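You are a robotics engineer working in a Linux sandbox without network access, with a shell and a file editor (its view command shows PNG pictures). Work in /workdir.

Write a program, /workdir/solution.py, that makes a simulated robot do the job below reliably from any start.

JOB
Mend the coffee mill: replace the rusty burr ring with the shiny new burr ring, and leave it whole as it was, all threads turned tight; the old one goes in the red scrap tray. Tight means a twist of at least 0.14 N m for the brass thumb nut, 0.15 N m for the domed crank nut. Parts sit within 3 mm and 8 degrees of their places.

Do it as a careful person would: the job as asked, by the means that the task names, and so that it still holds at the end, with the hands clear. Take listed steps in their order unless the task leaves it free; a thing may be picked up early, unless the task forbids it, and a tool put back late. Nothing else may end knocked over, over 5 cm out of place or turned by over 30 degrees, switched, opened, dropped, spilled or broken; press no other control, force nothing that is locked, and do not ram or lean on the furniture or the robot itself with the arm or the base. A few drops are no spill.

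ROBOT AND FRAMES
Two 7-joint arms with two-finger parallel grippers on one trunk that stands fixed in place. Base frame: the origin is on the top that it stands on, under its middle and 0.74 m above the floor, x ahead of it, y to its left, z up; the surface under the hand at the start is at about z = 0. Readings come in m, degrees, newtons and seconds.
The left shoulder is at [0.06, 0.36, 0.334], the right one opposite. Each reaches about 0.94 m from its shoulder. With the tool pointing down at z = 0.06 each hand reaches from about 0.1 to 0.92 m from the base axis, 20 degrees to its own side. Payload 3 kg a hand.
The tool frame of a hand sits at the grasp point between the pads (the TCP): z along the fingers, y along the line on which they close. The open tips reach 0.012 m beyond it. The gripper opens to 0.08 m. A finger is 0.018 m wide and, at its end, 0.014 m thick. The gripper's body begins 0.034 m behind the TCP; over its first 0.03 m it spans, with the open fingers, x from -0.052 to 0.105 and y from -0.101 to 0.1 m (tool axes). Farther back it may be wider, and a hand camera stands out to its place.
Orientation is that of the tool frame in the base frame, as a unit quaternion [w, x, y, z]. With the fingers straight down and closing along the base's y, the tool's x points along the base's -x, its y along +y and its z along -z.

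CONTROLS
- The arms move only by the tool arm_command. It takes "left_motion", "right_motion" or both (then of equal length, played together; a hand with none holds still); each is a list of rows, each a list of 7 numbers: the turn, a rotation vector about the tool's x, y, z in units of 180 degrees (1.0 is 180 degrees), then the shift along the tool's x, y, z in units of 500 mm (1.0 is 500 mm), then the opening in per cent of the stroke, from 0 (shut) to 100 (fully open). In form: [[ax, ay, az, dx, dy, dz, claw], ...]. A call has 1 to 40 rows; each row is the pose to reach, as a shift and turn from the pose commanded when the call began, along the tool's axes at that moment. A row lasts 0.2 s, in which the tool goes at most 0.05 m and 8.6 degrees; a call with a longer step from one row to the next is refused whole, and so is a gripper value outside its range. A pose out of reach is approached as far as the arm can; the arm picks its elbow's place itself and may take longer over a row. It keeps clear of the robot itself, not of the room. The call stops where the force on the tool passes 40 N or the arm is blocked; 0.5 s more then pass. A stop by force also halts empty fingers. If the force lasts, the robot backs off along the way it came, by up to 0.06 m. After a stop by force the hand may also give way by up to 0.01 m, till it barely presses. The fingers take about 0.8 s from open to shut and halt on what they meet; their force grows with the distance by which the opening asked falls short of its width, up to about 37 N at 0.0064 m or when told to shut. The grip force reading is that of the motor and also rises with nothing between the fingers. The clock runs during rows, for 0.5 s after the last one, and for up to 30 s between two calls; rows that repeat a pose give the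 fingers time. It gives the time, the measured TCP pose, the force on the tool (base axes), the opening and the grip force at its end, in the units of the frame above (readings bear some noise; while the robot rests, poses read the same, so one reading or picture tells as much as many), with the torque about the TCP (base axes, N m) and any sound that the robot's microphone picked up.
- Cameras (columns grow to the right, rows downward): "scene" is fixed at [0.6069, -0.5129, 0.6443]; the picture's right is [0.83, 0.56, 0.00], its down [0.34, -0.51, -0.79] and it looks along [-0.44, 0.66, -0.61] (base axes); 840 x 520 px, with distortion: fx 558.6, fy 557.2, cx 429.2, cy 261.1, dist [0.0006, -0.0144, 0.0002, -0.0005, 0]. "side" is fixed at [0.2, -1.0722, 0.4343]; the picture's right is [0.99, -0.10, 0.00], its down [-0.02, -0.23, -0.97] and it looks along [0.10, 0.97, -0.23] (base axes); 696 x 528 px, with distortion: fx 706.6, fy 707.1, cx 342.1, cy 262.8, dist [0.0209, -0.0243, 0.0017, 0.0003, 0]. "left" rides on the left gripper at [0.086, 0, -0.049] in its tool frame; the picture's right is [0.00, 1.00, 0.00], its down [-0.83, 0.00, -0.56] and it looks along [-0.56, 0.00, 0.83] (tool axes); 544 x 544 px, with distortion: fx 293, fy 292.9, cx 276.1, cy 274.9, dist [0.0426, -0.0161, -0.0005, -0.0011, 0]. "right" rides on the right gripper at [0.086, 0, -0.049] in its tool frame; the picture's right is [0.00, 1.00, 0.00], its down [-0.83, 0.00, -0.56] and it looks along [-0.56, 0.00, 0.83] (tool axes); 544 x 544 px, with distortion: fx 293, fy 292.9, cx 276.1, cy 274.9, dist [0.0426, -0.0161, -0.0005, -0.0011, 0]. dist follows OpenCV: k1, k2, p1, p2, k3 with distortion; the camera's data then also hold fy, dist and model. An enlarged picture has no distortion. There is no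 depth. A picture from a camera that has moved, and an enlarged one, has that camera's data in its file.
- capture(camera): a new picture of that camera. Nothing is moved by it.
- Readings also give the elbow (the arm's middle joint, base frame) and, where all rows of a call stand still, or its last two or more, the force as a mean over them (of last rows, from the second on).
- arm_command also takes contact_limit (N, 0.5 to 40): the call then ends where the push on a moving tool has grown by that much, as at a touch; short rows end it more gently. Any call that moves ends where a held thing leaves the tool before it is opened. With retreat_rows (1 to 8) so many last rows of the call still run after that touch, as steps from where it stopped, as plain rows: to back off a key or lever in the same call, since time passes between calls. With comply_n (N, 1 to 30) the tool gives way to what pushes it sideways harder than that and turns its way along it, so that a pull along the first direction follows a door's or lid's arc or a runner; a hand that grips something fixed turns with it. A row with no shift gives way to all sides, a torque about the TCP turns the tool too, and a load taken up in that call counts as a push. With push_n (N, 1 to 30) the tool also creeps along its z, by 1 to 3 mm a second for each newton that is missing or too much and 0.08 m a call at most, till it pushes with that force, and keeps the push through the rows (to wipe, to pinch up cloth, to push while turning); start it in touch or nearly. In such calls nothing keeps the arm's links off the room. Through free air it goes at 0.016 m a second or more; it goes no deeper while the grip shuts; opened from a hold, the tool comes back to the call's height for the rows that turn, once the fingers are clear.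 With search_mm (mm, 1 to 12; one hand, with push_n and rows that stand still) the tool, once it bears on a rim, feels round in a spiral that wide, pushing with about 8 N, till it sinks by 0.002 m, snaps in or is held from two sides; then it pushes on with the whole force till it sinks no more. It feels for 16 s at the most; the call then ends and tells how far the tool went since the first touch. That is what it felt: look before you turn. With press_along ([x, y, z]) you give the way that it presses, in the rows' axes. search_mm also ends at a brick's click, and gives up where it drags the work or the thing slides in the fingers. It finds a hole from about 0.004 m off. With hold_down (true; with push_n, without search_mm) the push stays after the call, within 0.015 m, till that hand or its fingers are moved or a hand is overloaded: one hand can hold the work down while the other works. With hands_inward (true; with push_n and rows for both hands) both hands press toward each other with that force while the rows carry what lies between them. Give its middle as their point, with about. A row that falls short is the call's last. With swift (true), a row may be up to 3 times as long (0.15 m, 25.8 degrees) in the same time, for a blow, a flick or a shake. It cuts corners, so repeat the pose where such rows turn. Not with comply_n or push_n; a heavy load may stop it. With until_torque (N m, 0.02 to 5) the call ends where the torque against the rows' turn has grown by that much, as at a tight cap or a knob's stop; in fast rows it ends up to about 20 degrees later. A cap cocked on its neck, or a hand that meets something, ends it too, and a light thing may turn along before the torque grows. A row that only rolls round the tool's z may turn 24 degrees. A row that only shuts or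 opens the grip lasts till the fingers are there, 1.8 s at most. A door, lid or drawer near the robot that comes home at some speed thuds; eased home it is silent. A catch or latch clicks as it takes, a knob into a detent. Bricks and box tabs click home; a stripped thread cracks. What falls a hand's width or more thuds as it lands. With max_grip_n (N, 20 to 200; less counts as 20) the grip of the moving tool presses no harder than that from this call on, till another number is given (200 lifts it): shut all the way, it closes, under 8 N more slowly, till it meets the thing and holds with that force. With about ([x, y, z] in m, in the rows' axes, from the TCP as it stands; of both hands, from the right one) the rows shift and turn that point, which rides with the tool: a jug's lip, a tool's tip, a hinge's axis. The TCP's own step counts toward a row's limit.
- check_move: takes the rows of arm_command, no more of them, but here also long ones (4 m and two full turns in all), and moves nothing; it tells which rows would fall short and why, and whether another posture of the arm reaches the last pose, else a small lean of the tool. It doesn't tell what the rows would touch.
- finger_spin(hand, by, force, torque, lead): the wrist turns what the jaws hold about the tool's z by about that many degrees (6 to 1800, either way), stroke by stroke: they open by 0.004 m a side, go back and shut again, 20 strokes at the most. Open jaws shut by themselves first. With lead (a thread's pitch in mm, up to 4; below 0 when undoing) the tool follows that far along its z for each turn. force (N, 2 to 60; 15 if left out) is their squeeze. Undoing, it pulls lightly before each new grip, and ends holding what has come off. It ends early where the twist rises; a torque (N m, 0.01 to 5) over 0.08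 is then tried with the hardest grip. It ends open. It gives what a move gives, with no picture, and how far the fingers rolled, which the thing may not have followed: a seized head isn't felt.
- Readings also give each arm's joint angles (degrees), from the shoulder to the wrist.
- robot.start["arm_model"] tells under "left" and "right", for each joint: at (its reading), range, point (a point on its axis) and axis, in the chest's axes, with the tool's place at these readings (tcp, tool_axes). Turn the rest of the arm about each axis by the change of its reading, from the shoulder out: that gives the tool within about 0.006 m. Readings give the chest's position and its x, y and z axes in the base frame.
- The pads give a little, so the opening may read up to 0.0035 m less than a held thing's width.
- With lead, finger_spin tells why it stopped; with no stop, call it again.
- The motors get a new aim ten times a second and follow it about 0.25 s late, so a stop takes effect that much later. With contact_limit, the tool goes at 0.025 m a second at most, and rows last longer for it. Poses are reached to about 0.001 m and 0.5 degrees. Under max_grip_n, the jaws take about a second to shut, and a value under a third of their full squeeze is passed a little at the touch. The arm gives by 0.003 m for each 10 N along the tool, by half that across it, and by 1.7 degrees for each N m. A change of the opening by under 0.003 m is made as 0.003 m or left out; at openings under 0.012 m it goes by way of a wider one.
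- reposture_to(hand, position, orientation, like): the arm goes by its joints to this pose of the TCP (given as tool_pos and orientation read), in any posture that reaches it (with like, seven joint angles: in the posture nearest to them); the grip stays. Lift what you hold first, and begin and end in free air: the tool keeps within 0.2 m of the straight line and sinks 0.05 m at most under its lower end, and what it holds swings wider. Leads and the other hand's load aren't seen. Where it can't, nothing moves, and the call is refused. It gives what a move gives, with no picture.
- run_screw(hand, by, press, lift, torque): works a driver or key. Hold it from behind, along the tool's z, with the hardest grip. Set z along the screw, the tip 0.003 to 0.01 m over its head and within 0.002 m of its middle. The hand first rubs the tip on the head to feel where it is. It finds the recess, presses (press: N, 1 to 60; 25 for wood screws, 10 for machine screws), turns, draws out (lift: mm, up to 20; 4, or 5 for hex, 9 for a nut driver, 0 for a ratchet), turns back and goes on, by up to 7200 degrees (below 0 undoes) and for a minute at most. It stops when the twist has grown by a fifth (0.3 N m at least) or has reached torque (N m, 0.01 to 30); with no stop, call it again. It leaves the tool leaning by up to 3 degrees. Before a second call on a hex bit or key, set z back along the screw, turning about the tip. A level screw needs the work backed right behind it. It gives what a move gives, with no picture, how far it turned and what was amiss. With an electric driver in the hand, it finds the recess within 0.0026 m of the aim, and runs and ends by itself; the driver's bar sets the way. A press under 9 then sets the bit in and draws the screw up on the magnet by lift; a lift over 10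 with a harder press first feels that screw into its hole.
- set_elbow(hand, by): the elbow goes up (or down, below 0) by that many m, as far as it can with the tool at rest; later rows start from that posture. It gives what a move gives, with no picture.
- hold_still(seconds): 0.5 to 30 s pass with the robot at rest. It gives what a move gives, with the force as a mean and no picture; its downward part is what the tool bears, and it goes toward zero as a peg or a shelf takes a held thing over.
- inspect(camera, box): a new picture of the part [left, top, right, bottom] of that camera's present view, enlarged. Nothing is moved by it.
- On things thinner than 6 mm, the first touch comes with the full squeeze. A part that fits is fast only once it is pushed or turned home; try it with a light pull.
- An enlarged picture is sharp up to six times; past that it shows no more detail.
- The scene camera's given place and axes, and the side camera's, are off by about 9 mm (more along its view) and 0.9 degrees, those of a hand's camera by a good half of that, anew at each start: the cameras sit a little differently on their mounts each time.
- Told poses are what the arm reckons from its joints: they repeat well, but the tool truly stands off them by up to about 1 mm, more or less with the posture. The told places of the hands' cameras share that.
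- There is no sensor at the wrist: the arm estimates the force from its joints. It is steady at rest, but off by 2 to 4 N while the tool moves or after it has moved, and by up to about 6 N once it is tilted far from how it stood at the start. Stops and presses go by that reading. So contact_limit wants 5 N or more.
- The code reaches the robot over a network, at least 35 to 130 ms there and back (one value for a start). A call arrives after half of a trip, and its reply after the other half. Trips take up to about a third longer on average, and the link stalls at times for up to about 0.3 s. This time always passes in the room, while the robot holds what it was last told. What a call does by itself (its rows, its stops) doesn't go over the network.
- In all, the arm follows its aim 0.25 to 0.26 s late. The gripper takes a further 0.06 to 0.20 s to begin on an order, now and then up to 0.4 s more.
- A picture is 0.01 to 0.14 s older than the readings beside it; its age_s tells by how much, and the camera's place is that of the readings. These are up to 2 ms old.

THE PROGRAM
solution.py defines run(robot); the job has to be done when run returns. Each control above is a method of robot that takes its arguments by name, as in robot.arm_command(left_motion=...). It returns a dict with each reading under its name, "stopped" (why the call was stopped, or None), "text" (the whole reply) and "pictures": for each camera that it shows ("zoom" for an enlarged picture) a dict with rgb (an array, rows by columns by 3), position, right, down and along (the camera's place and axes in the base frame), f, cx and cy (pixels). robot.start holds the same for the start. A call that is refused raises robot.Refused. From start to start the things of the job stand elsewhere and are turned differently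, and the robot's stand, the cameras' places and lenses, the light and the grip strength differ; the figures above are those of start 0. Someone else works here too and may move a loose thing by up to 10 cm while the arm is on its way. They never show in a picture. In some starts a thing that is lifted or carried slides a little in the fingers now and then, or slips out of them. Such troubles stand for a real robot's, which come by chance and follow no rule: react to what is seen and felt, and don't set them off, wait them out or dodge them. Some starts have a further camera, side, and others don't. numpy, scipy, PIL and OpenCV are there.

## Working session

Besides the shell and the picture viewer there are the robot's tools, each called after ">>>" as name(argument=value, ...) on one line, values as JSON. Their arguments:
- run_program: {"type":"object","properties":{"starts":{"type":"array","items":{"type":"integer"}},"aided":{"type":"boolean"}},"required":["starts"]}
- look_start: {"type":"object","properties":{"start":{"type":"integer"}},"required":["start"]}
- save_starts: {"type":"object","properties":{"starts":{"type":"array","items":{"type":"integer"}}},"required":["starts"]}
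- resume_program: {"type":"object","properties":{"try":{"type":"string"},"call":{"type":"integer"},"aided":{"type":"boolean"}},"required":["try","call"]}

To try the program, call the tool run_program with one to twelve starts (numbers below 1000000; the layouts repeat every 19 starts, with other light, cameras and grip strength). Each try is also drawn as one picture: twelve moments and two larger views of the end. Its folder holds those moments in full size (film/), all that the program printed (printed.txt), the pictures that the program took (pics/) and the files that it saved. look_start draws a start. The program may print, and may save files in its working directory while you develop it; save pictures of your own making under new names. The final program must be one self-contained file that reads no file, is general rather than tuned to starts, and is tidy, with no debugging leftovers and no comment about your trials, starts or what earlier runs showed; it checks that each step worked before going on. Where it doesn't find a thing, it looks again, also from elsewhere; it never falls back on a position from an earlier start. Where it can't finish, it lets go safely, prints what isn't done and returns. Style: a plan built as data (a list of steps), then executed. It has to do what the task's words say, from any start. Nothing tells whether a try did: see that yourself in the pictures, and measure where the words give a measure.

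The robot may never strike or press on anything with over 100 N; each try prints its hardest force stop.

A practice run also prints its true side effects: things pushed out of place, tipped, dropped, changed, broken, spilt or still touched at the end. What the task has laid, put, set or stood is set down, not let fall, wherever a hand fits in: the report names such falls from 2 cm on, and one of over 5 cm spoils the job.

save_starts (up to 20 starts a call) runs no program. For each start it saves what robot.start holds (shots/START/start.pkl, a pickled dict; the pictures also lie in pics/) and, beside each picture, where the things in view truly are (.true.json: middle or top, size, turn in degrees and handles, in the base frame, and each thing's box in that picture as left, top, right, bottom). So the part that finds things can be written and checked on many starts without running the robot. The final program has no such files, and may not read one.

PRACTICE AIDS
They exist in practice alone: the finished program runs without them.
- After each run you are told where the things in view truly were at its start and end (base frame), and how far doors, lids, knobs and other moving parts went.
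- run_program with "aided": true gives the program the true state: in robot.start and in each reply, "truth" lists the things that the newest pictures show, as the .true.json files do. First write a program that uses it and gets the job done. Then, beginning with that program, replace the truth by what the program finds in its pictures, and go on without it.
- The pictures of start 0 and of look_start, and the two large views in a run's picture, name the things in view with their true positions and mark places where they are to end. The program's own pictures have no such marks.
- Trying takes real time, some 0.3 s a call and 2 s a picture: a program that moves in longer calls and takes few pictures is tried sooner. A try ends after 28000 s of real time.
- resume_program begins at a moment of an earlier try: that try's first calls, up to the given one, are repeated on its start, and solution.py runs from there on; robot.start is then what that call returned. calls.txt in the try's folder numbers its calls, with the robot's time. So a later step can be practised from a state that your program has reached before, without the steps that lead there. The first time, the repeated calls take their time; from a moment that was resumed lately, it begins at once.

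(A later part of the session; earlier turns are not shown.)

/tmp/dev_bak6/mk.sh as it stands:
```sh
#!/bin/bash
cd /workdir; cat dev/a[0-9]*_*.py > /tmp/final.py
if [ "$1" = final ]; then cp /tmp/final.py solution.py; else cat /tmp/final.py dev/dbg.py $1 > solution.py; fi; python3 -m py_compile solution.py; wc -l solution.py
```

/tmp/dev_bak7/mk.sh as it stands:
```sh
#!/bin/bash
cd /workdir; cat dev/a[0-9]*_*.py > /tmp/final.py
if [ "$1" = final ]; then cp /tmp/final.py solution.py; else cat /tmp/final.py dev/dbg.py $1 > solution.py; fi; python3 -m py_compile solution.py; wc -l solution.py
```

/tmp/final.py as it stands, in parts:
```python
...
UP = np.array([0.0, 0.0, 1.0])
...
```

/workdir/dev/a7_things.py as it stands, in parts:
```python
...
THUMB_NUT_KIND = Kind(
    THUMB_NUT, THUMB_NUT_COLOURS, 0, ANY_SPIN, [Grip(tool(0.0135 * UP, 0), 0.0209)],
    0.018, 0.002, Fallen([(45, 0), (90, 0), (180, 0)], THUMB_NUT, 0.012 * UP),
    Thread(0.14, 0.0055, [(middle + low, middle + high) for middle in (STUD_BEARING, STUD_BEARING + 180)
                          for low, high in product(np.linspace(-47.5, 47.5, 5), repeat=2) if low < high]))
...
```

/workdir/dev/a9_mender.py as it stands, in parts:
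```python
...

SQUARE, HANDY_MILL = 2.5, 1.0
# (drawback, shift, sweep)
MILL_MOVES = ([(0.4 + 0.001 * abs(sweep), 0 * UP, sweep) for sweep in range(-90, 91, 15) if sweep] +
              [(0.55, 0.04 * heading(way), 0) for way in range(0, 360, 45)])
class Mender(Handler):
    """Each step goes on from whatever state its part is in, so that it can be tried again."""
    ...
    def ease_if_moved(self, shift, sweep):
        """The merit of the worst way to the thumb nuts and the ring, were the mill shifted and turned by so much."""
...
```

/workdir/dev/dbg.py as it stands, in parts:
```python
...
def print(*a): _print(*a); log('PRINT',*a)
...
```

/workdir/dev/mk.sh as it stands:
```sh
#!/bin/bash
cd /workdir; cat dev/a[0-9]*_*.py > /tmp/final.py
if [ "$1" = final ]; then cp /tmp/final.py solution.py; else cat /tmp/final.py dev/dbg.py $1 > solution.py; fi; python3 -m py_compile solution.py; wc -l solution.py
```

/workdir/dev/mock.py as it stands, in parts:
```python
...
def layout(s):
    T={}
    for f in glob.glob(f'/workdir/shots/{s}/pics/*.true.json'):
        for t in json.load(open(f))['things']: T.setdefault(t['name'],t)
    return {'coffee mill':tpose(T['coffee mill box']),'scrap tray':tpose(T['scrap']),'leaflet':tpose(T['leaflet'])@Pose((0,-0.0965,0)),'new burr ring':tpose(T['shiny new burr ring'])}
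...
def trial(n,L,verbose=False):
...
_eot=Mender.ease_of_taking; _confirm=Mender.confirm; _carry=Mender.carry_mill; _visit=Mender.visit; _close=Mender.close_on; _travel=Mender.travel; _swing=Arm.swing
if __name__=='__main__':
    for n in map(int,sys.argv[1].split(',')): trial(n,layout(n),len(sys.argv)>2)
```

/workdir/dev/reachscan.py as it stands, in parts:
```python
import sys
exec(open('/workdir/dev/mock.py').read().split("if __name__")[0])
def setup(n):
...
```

```bash
cd /workdir; python3 dev/mock.py 223 v | grep -v "ease" | cut -c1-200; bash dev/mk.sh; awk 'length>130' /tmp/final.py; python3 -m pyflakes /tmp/final.py 2>&1 | head
```

```text
     r find None 1.98 [ 0.329 -0.14   0.46 ] -170 [ 35. -25.  -1. 123.   9. 102.  24.]
     r find None 1.95 [0.329 0.2   0.46 ] -170 [ 61.  23.  -3.  67.  18. 104.  50.]
     r find None 1.97 [0.23  0.038 0.46 ] -170 [ 59. -14.  -0. 114.  16.  94.  48.]
     r find None 1.99 [0.171 0.028 0.24 ] 4 [ 73. -17.   1. 152.   0.  45.  30.]
     r find None 1.97 [0.453 0.122 0.46 ] -170 [ 47.  28.  -1.  60.  14. 111.  38.]
     r find None 1.96 [ 0.09  -0.091  0.46 ] -170 [ 69. -47.  -0. 140.  19.  98.  60.]
     r take domed nut 1.99 [0.171 0.028 0.26 ] -37 [ 73. -19.   1. 151.   0.  49.  38.]
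     r take domed nut 1.89 [ 0.364 -0.008  0.016] -120 [ 42.  -9.   7. 140.   1.  49. -12.]
     r take crank 1.83 [0.171 0.028 0.26 ] -79 [ 75. -19.  -1. 151.  -0.  49. -87.]
     r take crank 1.98 [ 0.492 -0.261  0.017] -135 [ 12. -10.   2. 141.  -3.  54. -30.]
     r take first thumb nut 2.0 [0.171 0.028 0.26 ] 29 [ 74. -19.  -0. 151.  -0.  49. -99.]
     r take first thumb nut 1.89 [ 0.424 -0.044  0.016] -90 [ 41.  -6.   0. 137.   0.  49. -49.]
     r take second thumb nut 1.3 [0.171 0.028 0.26 ] 28 [  75.  -19.   -1.  151.   -0.   49. -123.]
     r take second thumb nut 1.94 [0.352 0.22  0.016] -90 [ 64.  21.  -1. 101.   0.  58. -27.]
     r take hopper 2.0 [0.171 0.028 0.26 ] 161 [ 73. -19.   1. 151.   0.  49.  33.]
     r take hopper 1.82 [ 0.376 -0.188  0.058] -120 [ 30. -25.  -0. 155.  -3.  54. -29.]
     r put rusty burr ring 1.97 [0.453 0.122 0.46 ] -170 [ 47.  28.  -1.  60.  14. 111.  38.]
     r put rusty burr ring 1.58 [0.171 0.028 0.26 ] 116 [ 68. -26.   2. 163.  77.  33.  69.]
     r put rusty burr ring 1.47 [0.394 0.118 0.031] -90 [ 63.  37.  -0.  77. -20. 107. -26.]
     l fit new burr ring 1.86 [0.171 0.028 0.24 ] -142 [ 71. -27.   0. 161.   0.  46. -30.]
     l fit new burr ring 1.07 [ 0.035 -0.105  0.26 ] 133 [ 85.  13.  -3. 114.  25.  93.  27.]
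     l fit new burr ring 1.68 [0.273 0.235 0.027] -150 [  7. -27.   2. 158.  27.  87.  28.]
     r fit new burr ring 1.33 [0.273 0.235 0.26 ] -150 [ 62.  47.   1.  59.  23. 112.  34.]
     r fit new burr ring 1.17 [0.174 0.023 0.106] 116 [ 68. -26.   2. 163.  77.  33.  69.]
     r fit hopper 1.69 [ 0.376 -0.188  0.26 ] -45 [  29.  -28.    0.  158.    0.   50. -166.]
     r fit hopper 2.0 [0.171 0.028 0.145] -124 [ 74. -19.  -0. 151.  -0.  49. -42.]
     r screw first thumb nut 1.97 [ 0.424 -0.044  0.26 ] -75 [  43.   -6.   -2.  137.   -0.   49. -124.]
     r screw first thumb nut 1.97 [0.235 0.006 0.114] -67 [  76.  -19.   -2.  151.   -1.   49. -194.]
     r screw second thumb nut 1.28 [0.352 0.22  0.26 ] -90 [ 61.  21.   3. 101.  -1.  58. -86.]
     r screw second thumb nut 0.59 [0.107 0.05  0.114] -43 [  76.  -19.   -2.  151.   -1.   49. -194.]
     r fit crank 1.83 [ 0.492 -0.261  0.26 ] -105 [  12.  -12.    1.  144.    0.   48. -122.]
     r fit crank 1.83 [0.171 0.028 0.161] -49 [  74.  -19.   -0.  151.   -0.   49. -117.]
     r screw domed nut 1.85 [ 0.364 -0.008  0.26 ] -15 [ 50.  -9.  -1. 140.  -0.  49. -56.]
     r screw domed nut 1.99 [0.171 0.028 0.174] 156 [  75.  -19.   -1.  151.   -0.   49. -129.]
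     r turn crank 1.62 [ 0.206 -0.043  0.176] -64 [  75.  -19.   -1.  151.   -0.   49. -102.]
     r tighten domed nut 1.99 [0.171 0.028 0.174] 156 [  75.  -19.   -1.  151.   -0.   49. -129.]
     r square crank 1.62 [ 0.206 -0.043  0.176] -64 [  75.  -19.   -1.  151.   -0.   49. -102.]
     r see rusty burr ring 1.97 [0.453 0.122 0.46 ] -170 [ 47.  28.  -1.  60.  14. 111.  38.]
     r see rusty burr ring 1.97 [0.453 0.122 0.46 ] -170 [ 47.  28.  -1.  60.  14. 111.  38.]
223 sim 1000s cpu 36s pics 116 swings 39 left 3 [(0.59, 'r screw second thumb nut'), (1.07, 'l fit new burr ring'), (1.17, 'r fit new burr ring')] (0.017, 0.017, 'fit new burr ring') 
     MOVES [] [167, 95, 71, -95, -71, -167, -167] 
     HIGH [] 
     PARK [[0.36, -0.01], [0.49, -0.26], [0.42, -0.04], [0.35, 0.22], [0.38, -0.19]]
2134 solution.py
python3.13: No module named pyflakes
```

```bash
cd /workdir; cat > /tmp/e14.py <<'EOF'
import sys
sys.argv=['x','0']
src=open('/workdir/dev/mock.py').read().replace("if __name__=='__main__':","if False:")
exec(src)
class Stop(Exception): pass
def mh(s,part):
    if part.kind is THUMB_NUT_KIND:
        print(N,'now',round(s.ease_if_moved(0*UP,0),2),[(tuple(m[1][:2].round(2).tolist()),m[2],round(s.ease_if_moved(m[1],m[2]),2)) for m in MILL_MOVES if s.ease_if_moved(m[1],m[2])>-5] if s.ease_if_moved(0*UP,0)<1.6 else '',flush=True)
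        raise Stop
Mender.make_handy=mh
for N in map(int,os.environ['L'].split(',')):
    try: trial(N,layout(N))
    except Stop: pass
EOF
(L=14,0,1,2,3,4,6 python3 /tmp/e14.py > /tmp/m1.txt 2>&1 & L=11,7,8,9,13,16,17,18 python3 /tmp/e14.py > /tmp/m2.txt 2>&1; wait); cat /tmp/m1.txt /tmp/m2.txt
```

```text
14 now 1.3 [((0.0, 0.0), -45, np.float64(1.65)), ((0.0, 0.0), -30, np.float64(1.83)), ((0.0, 0.0), -15, np.float64(1.74)), ((0.0, 0.0), 15, np.float64(1.3)), ((0.04, 0.0), 0, np.float64(1.95)), ((0.03, 0.03), 0, np.float64(1.96)), ((0.0, 0.04), 0, np.float64(1.85)), ((-0.03, 0.03), 0, np.float64(0.4)), ((-0.0, -0.04), 0, np.float64(1.13)), ((0.03, -0.03), 0, np.float64(1.82))]
0 now 1.96 
1 now 1.98 
2 now 1.96 
3 now 1.85 
4 now 1.96 
6 now 1.97 
11 now 1.27 [((0.0, 0.0), -75, np.float64(-1.46)), ((0.0, 0.0), -60, np.float64(0.3)), ((0.0, 0.0), -45, np.float64(0.32)), ((0.0, 0.0), 15, np.float64(0.11)), ((0.0, 0.0), 30, np.float64(0.08)), ((0.0, 0.0), 45, np.float64(-0.18)), ((0.0, 0.0), 60, np.float64(-2.37)), ((-0.0, -0.04), 0, np.float64(1.43)), ((0.03, -0.03), 0, np.float64(1.87))]
7 now 1.95 
8 now 1.98 
9 now 1.86 
13 now 1.86 
16 now 1.55 [((0.0, 0.0), -90, np.float64(1.89)), ((0.0, 0.0), -75, np.float64(1.87)), ((0.0, 0.0), -60, np.float64(1.93)), ((0.0, 0.0), -45, np.float64(1.96)), ((0.0, 0.0), -30, np.float64(1.97)), ((0.0, 0.0), -15, np.float64(1.98)), ((0.0, 0.0), 15, np.float64(1.83)), ((0.0, 0.0), 30, np.float64(1.85)), ((0.0, 0.0), 45, np.float64(1.85)), ((0.0, 0.0), 60, np.float64(1.86)), ((0.0, 0.0), 75, np.float64(1.87)), ((0.0, 0.0), 90, np.float64(1.89)), ((0.04, 0.0), 0, np.float64(1.98)), ((0.03, 0.03), 0, np.float64(1.59)), ((0.0, 0.04), 0, np.float64(1.58)), ((-0.03, 0.03), 0, np.float64(1.45)), ((-0.04, 0.0), 0, np.float64(1.45)), ((-0.03,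 -0.03), 0, np.float64(1.94)), ((-0.0, -0.04), 0, np.float64(1.99)), ((0.03, -0.03), 0, np.float64(1.98))]
17 now 1.94 
18 now 1.97 
```

```bash
cd /workdir; sed -i 's/^SQUARE, HANDY_MILL = 2.5, 1.0/SQUARE, HANDY_MILL = 2.5, 1.5/' dev/a9_mender.py; bash dev/mk.sh; cat dev/dbg.py | head -100
```

```text
2134 solution.py


# ---- debugging wrappers (development only)
import builtins,traceback,pickle,time,functools
_print=builtins.print
def log(*a):
    with open('log.txt','a') as f: _print(*a,file=f)
def print(*a): _print(*a); log('PRINT',*a)
_S=dict(calls=0,t=0,truth={},views=[],depth=0,robot=None,mender=None)
def _p(P): return 'None' if P is None else f'({P.p[0]:.4f},{P.p[1]:.4f},{P.p[2]:.4f}|{P.yaw:.1f},{P.tilt:.1f})'
def _d(P): return f'{(P.p*1000).round(1)}{np.degrees(rotvec(P.R)).round(1)}'
_SH={'coffee mill box':'box','shiny new burr ring':'new','rusty burr ring':'rusty','copper hopper':'hopper','mill crank':'crank','brass thumb nut':'thumb','domed crank nut':'dome','red scrap tray':'tray','leaflet':'leaf'}
class Spy:
    def __init__(s,r): s._r=r; s.start=_S['start']=r.start; s.Refused=r.Refused
    def __getattr__(s,n):
        f=getattr(s._r,n)
        def g(**k):
            try: r=f(**k)
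            except s.Refused as e: log('  REFUSED',n,str(e)[:200]); raise
            _S['calls']+=1; _S['t']=r.get('time',_S['t'])
            if n=='check_move':
                if 'fall short' in r['text']: log('  CHECK',r['text'][:260].replace('\n',' '))
                return r
            ex=' | '.join(l for l in r['text'].split('\n') if not l.startswith(('left_','right_','chest','time','head','stops so far'))).split('joints allow')[0]
            if n!='inspect':
                h='left' if 'left_motion' in k or k.get('hand')=='left' else 'right'; m=k.get(h+'_motion',[])
                log(f"    #{_S['calls']} t{_S['t']} {h[0].upper()}{n[:3]}{len(m)} p{np.round(r[h+'_tool_pos'],4).tolist()} F{r[h+'_ft_force']} Tz{r[h+'_wrist_torque'][2]} w{r[h+'_gripper_width']} g{r[h+'_gripper_force']} J{np.round(r[h+'_joint angles']).astype(int).tolist()}",r['stopped'] or '',ex[:200] if len(ex)>12 else '')
            ch=[]; seen={}
            for x in r.get('truth',[]):
                if x['name'] in _SH:
                    nm=_SH[x['name']]; seen.setdefault(nm,[]).append((x.get('centre'),x.get('yaw'),x.get('tilt')))
            for nm,v in seen.items():
                if _S['truth'].get(nm)!=v: ch.append(f'{nm}{v}'); _S['truth'][nm]=v
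            if ch: log('        T',' '.join(ch))
            return r
        return g
def _wrap(cls,name,pre=None,post=None):
    f=getattr(cls,name)
    @functools.wraps(f)
    def g(s,*a,**k):
        if _S.get('quiet'): return f(s,*a,**k)
        nm=' '.join(x.name for x in a if isinstance(x,Thing))
        if pre: log(f'  {name} {nm}',pre(s,*a,**k) if callable(pre) else '')
        t0=time.process_time(); r=f(s,*a,**k)
        if post: log(f'  ={name} {nm}',post(s,r,*a,**k))
        return r
    setattr(cls,name,g); return g
_look=Arm.look
def look(s,*a,**k):
    v=_look(s,*a,**k); v.no=_S['calls']; _S['views'].append(dict(no=v.no,width=s.width,mount=(s.mount.p,s.mount.R),truth=dict(_S['truth']))); return v
Arm.look=look
_match=match; _M=[]
def match(views,shape,pose,freedom,reach,others=Shape(),mount_play=np.zeros(6)):
    r=_match(views,shape,pose,freedom,reach,others,mount_play); nos=[v.no for v in views]; _S['best']=(nos,max(round(r[1],2),_S['best'][1] if _S.get('best',[0])[0]==nos else 0)); _S['last']=(nos,round(r[1],2)); return r
def _state():
    m=_S['mender']; return {n:dict(met=t.met,fitted=t.fitted,rise=t.rise,known=t.known,astray=t.astray,pose=t.pose and (t.pose.p,t.pose.R)) for n,t in m.scene.things.items()}
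def _rec(kind,thing,pose,**k):
    m=_S['mender']; _M.append(dict(kind=kind,name=thing.name,views=_S['last'][0],support=_S['last'][1],pose=(pose.p,pose.R),state=_state(),load=m.load and (m.load.part.name,m.load.inside.p,m.load.inside.R),**k))
    return ''
_wrap(Mender,'best_match',post=lambda s,r,t,*a:_rec('best',t,r[0])+f"{_p(r[0])} {_S['last']} was {_p(t.pose)}")
_wrap(Mender,'guesses',post=lambda s,r,t,*a:[_p(x) for x in r])
_wrap(Mender,'calibrate',True,post=lambda s,r:f"{_p(s.scene.mill.pose)} {_d(NOMINAL_MOUNT.inv()@s.arm.mount)} {_S['last']}")
_wrap(Mender,'travel',lambda s,r:f'merit {r.merit:.2f} to {_p(r.path[0])} end {_p(r.path[-1])} q{np.degrees(r.posture).round()}')
_wrap(Mender,'check_load',post=lambda s,r,*a:(_S.update(last=_S['best']) or '')+_rec('hand',s.load.part,s.load.seen)+f"{s.load.part.name} {'fresh' if a else ''} inside {_d(s.load.inside@s.load.grip.hold)} seen {_d(s.load.seen@s.load.grip.hold)} {_S['last']}")
_wrap(Arm,'resists',post=lambda s,r,t:f'{t:.3f} {r}'); _wrap(Mender,'change_arms',True)
_wrap(Mender,'lower',post=lambda s,r,g:f'err {(((s.arm.pose@s.load.inside).p-g.p)*1000).round(1)} F{s.arm.force} {s.load.part.name}')
_wrap(Mender,'confirm',post=lambda s,r,p,l:f"{_d(r)} {_S['best']}")
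_wrap(Mender,'ease_if_moved',post=lambda s,r,d,w:f'{d.round(3)} {w} {r:.2f}'); _wrap(Mender,'ease_of_taking',post=lambda s,r,p,g,*a:f'{len(g)} grips {r:.2f} {len(a)}')
_locate=Finder.locate
def locate(s,part,views,spot,reach):
    _S['quiet']=True; t0=time.process_time()
    try: r=_locate(s,part,views,spot,reach)
    finally: _S['quiet']=False
    _S['last']=([v.no for v in views],round(r[1],2))
    if r[0]: _rec('locate',part,r[0],spot=spot,reach=reach)
    log(f"  =locate {part.name} at {spot.round(3)} {_p(r[0])} mid {r[0] and r[0].out(part.middle).round(4)} {_S['last']} {time.process_time()-t0:.0f}s"); return r
Finder.locate=locate
_wrap(Arm,'feel_in',True)
for _n in ('take_off','pick_up','park','insert','unscrew','screw_down','find','recover','hunt','shift','return_mill','carry_mill'): _wrap(Mender,_n,True)
def _step(f,i):
    def g(m,*a):
        _S['mender']=m; _S['step']=i; log(f"STEP {getattr(f,'func',f).__name__} {a[0].name if a else ''} call {_S['calls']} t{_S['t']}")
        pickle.dump(_dump(m),open(f"state_{_S['calls']}.pkl",'wb'))
        return f(m,*a)
    return g
def _dump(m):
    P=lambda x:x and (x.p,x.R)
    return dict(things={n:dict(fitted=t.fitted,rise=t.rise,known=t.known,met=t.met,astray=t.astray,pose=P(t.pose)) for n,t in m.scene.things.items()},mount=P(m.right.mount),aim=P(m.arm.aim),opening=m.arm.opening,bare=np.packbits(m.bare),
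        load=m.load and (m.load.part.name,P(m.load.grip.hold),tuple(m.load.grip[1:]),P(m.load.inside),P(m.load.seen)),step=_S.get('step'),home=P(m.scene.mill_home),model={k:_S['start'][k] for k in('arm_model','chest position','chest axes')})
PLAN=[(w,_step(f,i),n) for i,(w,f,n) in enumerate(PLAN)]
_run=run
def run(robot):
    try: _run(Spy(robot))
    except Exception: print('EXC',traceback.format_exc()[-700:])
    if _S['mender']: pickle.dump(_dump(_S['mender']),open(f"state_{_S['calls']}.pkl",'wb'))
    log('END',_S['t'],_S['calls']); pickle.dump(dict(views=_S['views'],matches=_M),open('dbg.pkl','wb'))
```

>>> run_program(starts=[223,206,43,30], aided=true)

```text
start 223: the program ran to its end; ended at 1404 s after 685 calls; force stops 0; side effects: none; picture: runs/072_start223/film.png
truly, at the start (base frame, m): coffee mill box middle [0.171, 0.028, 0.087], turned -64.0 degrees; grounds drawer middle [0.157, 0.021, 0.031], turned -64.0 degrees; shiny new burr ring middle [0.031, -0.101, 0.011], turned -47.0 degrees; copper hopper middle [0.171, 0.028, 0.118], turned -19.0 degrees; mill crank middle [0.189, -0.009, 0.166], turned -64.0 degrees; brass thumb nut middle [0.235, 0.006, 0.103], turned -64.0 degrees; brass thumb nut middle [0.106, 0.05, 0.103], turned -64.0 degrees; domed crank nut middle [0.171, 0.028, 0.171], turned -64.0 degrees; rusty burr ring middle [0.171, 0.028, 0.093], turned -64.0 degrees; scrap top [0.394, 0.112, 0.004], turned 4.0 degrees; leaflet middle [0.62, 0.058, 0.133], turned -85.0 degrees; red scrap tray middle [0.394, 0.112, 0.011], turned 4.0 degrees
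truly, at the end (base frame, m): coffee mill box middle [0.17, 0.027, 0.087], turned -64.0 degrees; grounds drawer middle [0.157, 0.021, 0.031], turned -64.0 degrees; shiny new burr ring middle [0.171, 0.027, 0.093], turned 116.0 degrees; copper hopper middle [0.171, 0.027, 0.118], turned -19.0 degrees; mill crank middle [0.189, -0.009, 0.166], turned -63.0 degrees; brass thumb nut middle [0.235, 0.005, 0.103], turned 131.0 degrees; brass thumb nut middle [0.106, 0.049, 0.103], turned -110.0 degrees; domed crank nut middle [0.17, 0.027, 0.17], turned -166.0 degrees; rusty burr ring middle [0.393, 0.114, 0.015], turned -90.0 degrees; scrap top [0.394, 0.112, 0.004], turned 4.0 degrees; leaflet middle [0.62, 0.058, 0.133], turned -85.0 degrees
To fit the crank: the right arm was stopped: stopped in row 3 (right hand): the held thing left the tool; the commanded pose is now the measured one
The mill is mended.

start 206: the program ran to its end; ended at 1398 s after 668 calls; force stops 0; side effects: none; picture: runs/072_start206/film.png
truly, at the start (base frame, m): coffee mill box middle [0.202, 0.122, 0.087], turned -97.0 degrees; grounds drawer middle [0.186, 0.124, 0.031], turned -97.0 degrees; shiny new burr ring middle [0.44, 0.043, 0.011], turned 176.0 degrees; copper hopper middle [0.202, 0.122, 0.118], turned -52.0 degrees; mill crank middle [0.197, 0.082, 0.166], turned -97.0 degrees; brass thumb nut middle [0.244, 0.068, 0.103], turned -97.0 degrees; brass thumb nut middle [0.161, 0.176, 0.103], turned -97.0 degrees; domed crank nut middle [0.202, 0.122, 0.171], turned -97.0 degrees; rusty burr ring middle [0.202, 0.122, 0.093], turned -97.0 degrees; scrap top [0.374, -0.258, 0.004], turned 53.0 degrees; leaflet middle [0.613, 0.075, 0.133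], turned -91.0 degrees; red scrap tray middle [0.374, -0.258, 0.011], turned 53.0 degrees
truly, at the end (base frame, m): coffee mill box middle [0.201, 0.123, 0.087], turned -112.0 degrees; grounds drawer middle [0.188, 0.129, 0.031], turned -113.0 degrees; shiny new burr ring middle [0.201, 0.124, 0.093], turned 68.0 degrees; copper hopper middle [0.201, 0.124, 0.118], turned -67.0 degrees; mill crank middle [0.187, 0.085, 0.166], turned -111.0 degrees; brass thumb nut middle [0.227, 0.061, 0.103], turned 171.0 degrees; brass thumb nut middle [0.175, 0.186, 0.103], turned 164.0 degrees; domed crank nut middle [0.201, 0.123, 0.17], turned 160.0 degrees; rusty burr ring middle [0.373, -0.258, 0.015], turned -30.0 degrees; scrap top [0.374, -0.258, 0.004], turned 53.0 degrees
To screw on the second thumb nut: the second thumb nut is not where it was
The mill is mended.

start 43: the program ran to its end; ended at 1239 s after 607 calls; force stops 0; side effects: none; picture: runs/072_start43/film.png
truly, at the start (base frame, m): coffee mill box middle [0.13, 0.101, 0.087], turned -24.0 degrees; grounds drawer middle [0.122, 0.081, 0.031], turned -23.0 degrees; shiny new burr ring middle [0.306, 0.22, 0.011], turned -110.0 degrees; copper hopper middle [0.129, 0.102, 0.118], turned 21.0 degrees; mill crank middle [0.167, 0.087, 0.166], turned -21.0 degrees; brass thumb nut middle [0.193, 0.126, 0.103], turned -23.0 degrees; brass thumb nut middle [0.066, 0.076, 0.103], turned -23.0 degrees; domed crank nut middle [0.13, 0.101, 0.171], turned -23.0 degrees; scrap top [0.32, 0.031, 0.004], turned -3.0 degrees; leaflet middle [0.6, 0.319, 0.133], turned -102.0 degrees; red scrap tray middle [0.32, 0.031, 0.011], turned -3.0 degrees
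truly, at the end (base frame, m): coffee mill box middle [0.13, 0.101, 0.087], turned -23.0 degrees; grounds drawer middle [0.122, 0.081, 0.031], turned -23.0 degrees; shiny new burr ring middle [0.13, 0.102, 0.093], turned 157.0 degrees; copper hopper middle [0.13, 0.101, 0.118], turned 22.0 degrees; mill crank middle [0.167, 0.085, 0.165], turned -24.0 degrees; brass thumb nut middle [0.193, 0.127, 0.103], turned -137.0 degrees; brass thumb nut middle [0.067, 0.076, 0.103], turned -68.0 degrees; domed crank nut middle [0.13, 0.101, 0.17], turned -174.0 degrees; rusty burr ring middle [0.319, 0.032, 0.015], turned -90.0 degrees; scrap top [0.32, 0.031, 0.004], turned -3.0 degrees
The mill is mended.

start 30: the program ran to its end; ended at 1399 s after 694 calls; force stops 0; side effects: none; picture: runs/072_start30/film.png
truly, at the start (base frame, m): coffee mill box middle [0.271, 0.345, 0.087], turned -133.0 degrees; grounds drawer middle [0.26, 0.356, 0.031], turned -133.0 degrees; shiny new burr ring middle [0.381, 0.139, 0.011], turned 0.0 degrees; copper hopper middle [0.271, 0.345, 0.118], turned -88.0 degrees; mill crank middle [0.244, 0.316, 0.166], turned -133.0 degrees; brass thumb nut middle [0.274, 0.277, 0.103], turned -133.0 degrees; brass thumb nut middle [0.269, 0.413, 0.103], turned -133.0 degrees; domed crank nut middle [0.271, 0.345, 0.171], turned -133.0 degrees; rusty burr ring middle [0.271, 0.345, 0.093], turned -133.0 degrees; scrap top [0.168, 0.023, 0.004], turned -121.0 degrees; leaflet middle [0.562, 0.236, 0.133], turned -94.0 degrees
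truly, at the end (base frame, m): coffee mill box middle [0.27, 0.346, 0.087], turned -133.0 degrees; grounds drawer middle [0.258, 0.358, 0.031], turned -133.0 degrees; shiny new burr ring middle [0.27, 0.347, 0.093], turned 47.0 degrees; copper hopper middle [0.27, 0.346, 0.118], turned -89.0 degrees; mill crank middle [0.242, 0.317, 0.165], turned -134.0 degrees; brass thumb nut middle [0.272, 0.278, 0.103], turned 160.0 degrees; brass thumb nut middle [0.268, 0.414, 0.103], turned 141.0 degrees; domed crank nut middle [0.27, 0.346, 0.17], turned 141.0 degrees; rusty burr ring middle [0.166, 0.024, 0.015], turned 90.0 degrees; scrap top [0.168, 0.023, 0.004], turned -121.0 degrees
The mill is mended.
```

```bash
cd /workdir; grep -n "STEP\|box\[\|carry_mill\|PRINT" runs/072_start206/log.txt | sed -E 's/(box\[[^)]*\)\]).*/\1/' | cut -c1-120 | awk '{k=$0; sub(/^[0-9]+:/,"",k); if(k!=p) print; p=k}' | head -70
```

```text
1:STEP survey  call 0 t0
3:        T box[([0.202, 0.122, 0.087], -97.0, 0)]
51:STEP lay_aside domed nut call 39 t51.8
73:        T box[([0.202, 0.121, 0.087], -97.0, 0)]
110:STEP lay_aside crank call 75 t153.6
148:STEP lay_aside first thumb nut call 102 t191.2
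165:        T box[([0.203, 0.121, 0.087], -97.0, 0)]
173:        T box[([0.203, 0.12, 0.087], -97.0, 0)]
177:        T box[([0.202, 0.12, 0.087], -97.0, 0)]
210:STEP lay_aside second thumb nut call 140 t315.0
227:        T box[([0.201, 0.121, 0.087], -96.0, 0)]
229:        T box[([0.202, 0.121, 0.087], -96.0, 0)]
232:        T box[([0.202, 0.122, 0.087], -96.0, 0)]
234:        T box[([0.201, 0.122, 0.087], -96.0, 0)]
236:        T box[([0.201, 0.123, 0.087], -96.0, 0)]
242:        T box[([0.201, 0.124, 0.087], -96.0, 0)]
244:        T box[([0.201, 0.125, 0.087], -96.0, 0)]
248:        T box[([0.202, 0.125, 0.087], -97.0, 0)]
279:STEP lay_aside hopper call 183 t443.5
317:STEP scrap rusty burr ring call 210 t484.3
363:STEP refit new burr ring call 242 t528.6
409:STEP refit hopper call 273 t571.6
461:STEP refit first thumb nut call 309 t633.4
483:  carry_mill  
494:        T box[([0.202, 0.125, 0.091], -97.0, 0)]
496:        T box[([0.202, 0.125, 0.096], -112.0, 1)]
498:        T box[([0.202, 0.124, 0.087], -112.0, 0)]
500:        T box[([0.201, 0.123, 0.087], -112.0, 0)]
545:        T box[([0.202, 0.123, 0.087], -112.0, 0)]
586:STEP refit second thumb nut call 384 t816.5
602:PRINT To screw on the second thumb nut: the second thumb nut is not where it was
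650:STEP refit second thumb nut call 435 t872.6
709:        T box[([0.201, 0.123, 0.087], -112.0, 0)]
761:STEP restore_mill  call 510 t1093.8
763:STEP refit crank call 510 t1093.8
817:STEP refit domed nut call 549 t1142.9
897:STEP square_up crank call 601 t1278.6
920:STEP refit domed nut call 621 t1324.5
957:STEP square_up crank call 650 t1379.5
965:STEP scrap rusty burr ring call 658 t1386.8
978:PRINT The mill is mended.
```

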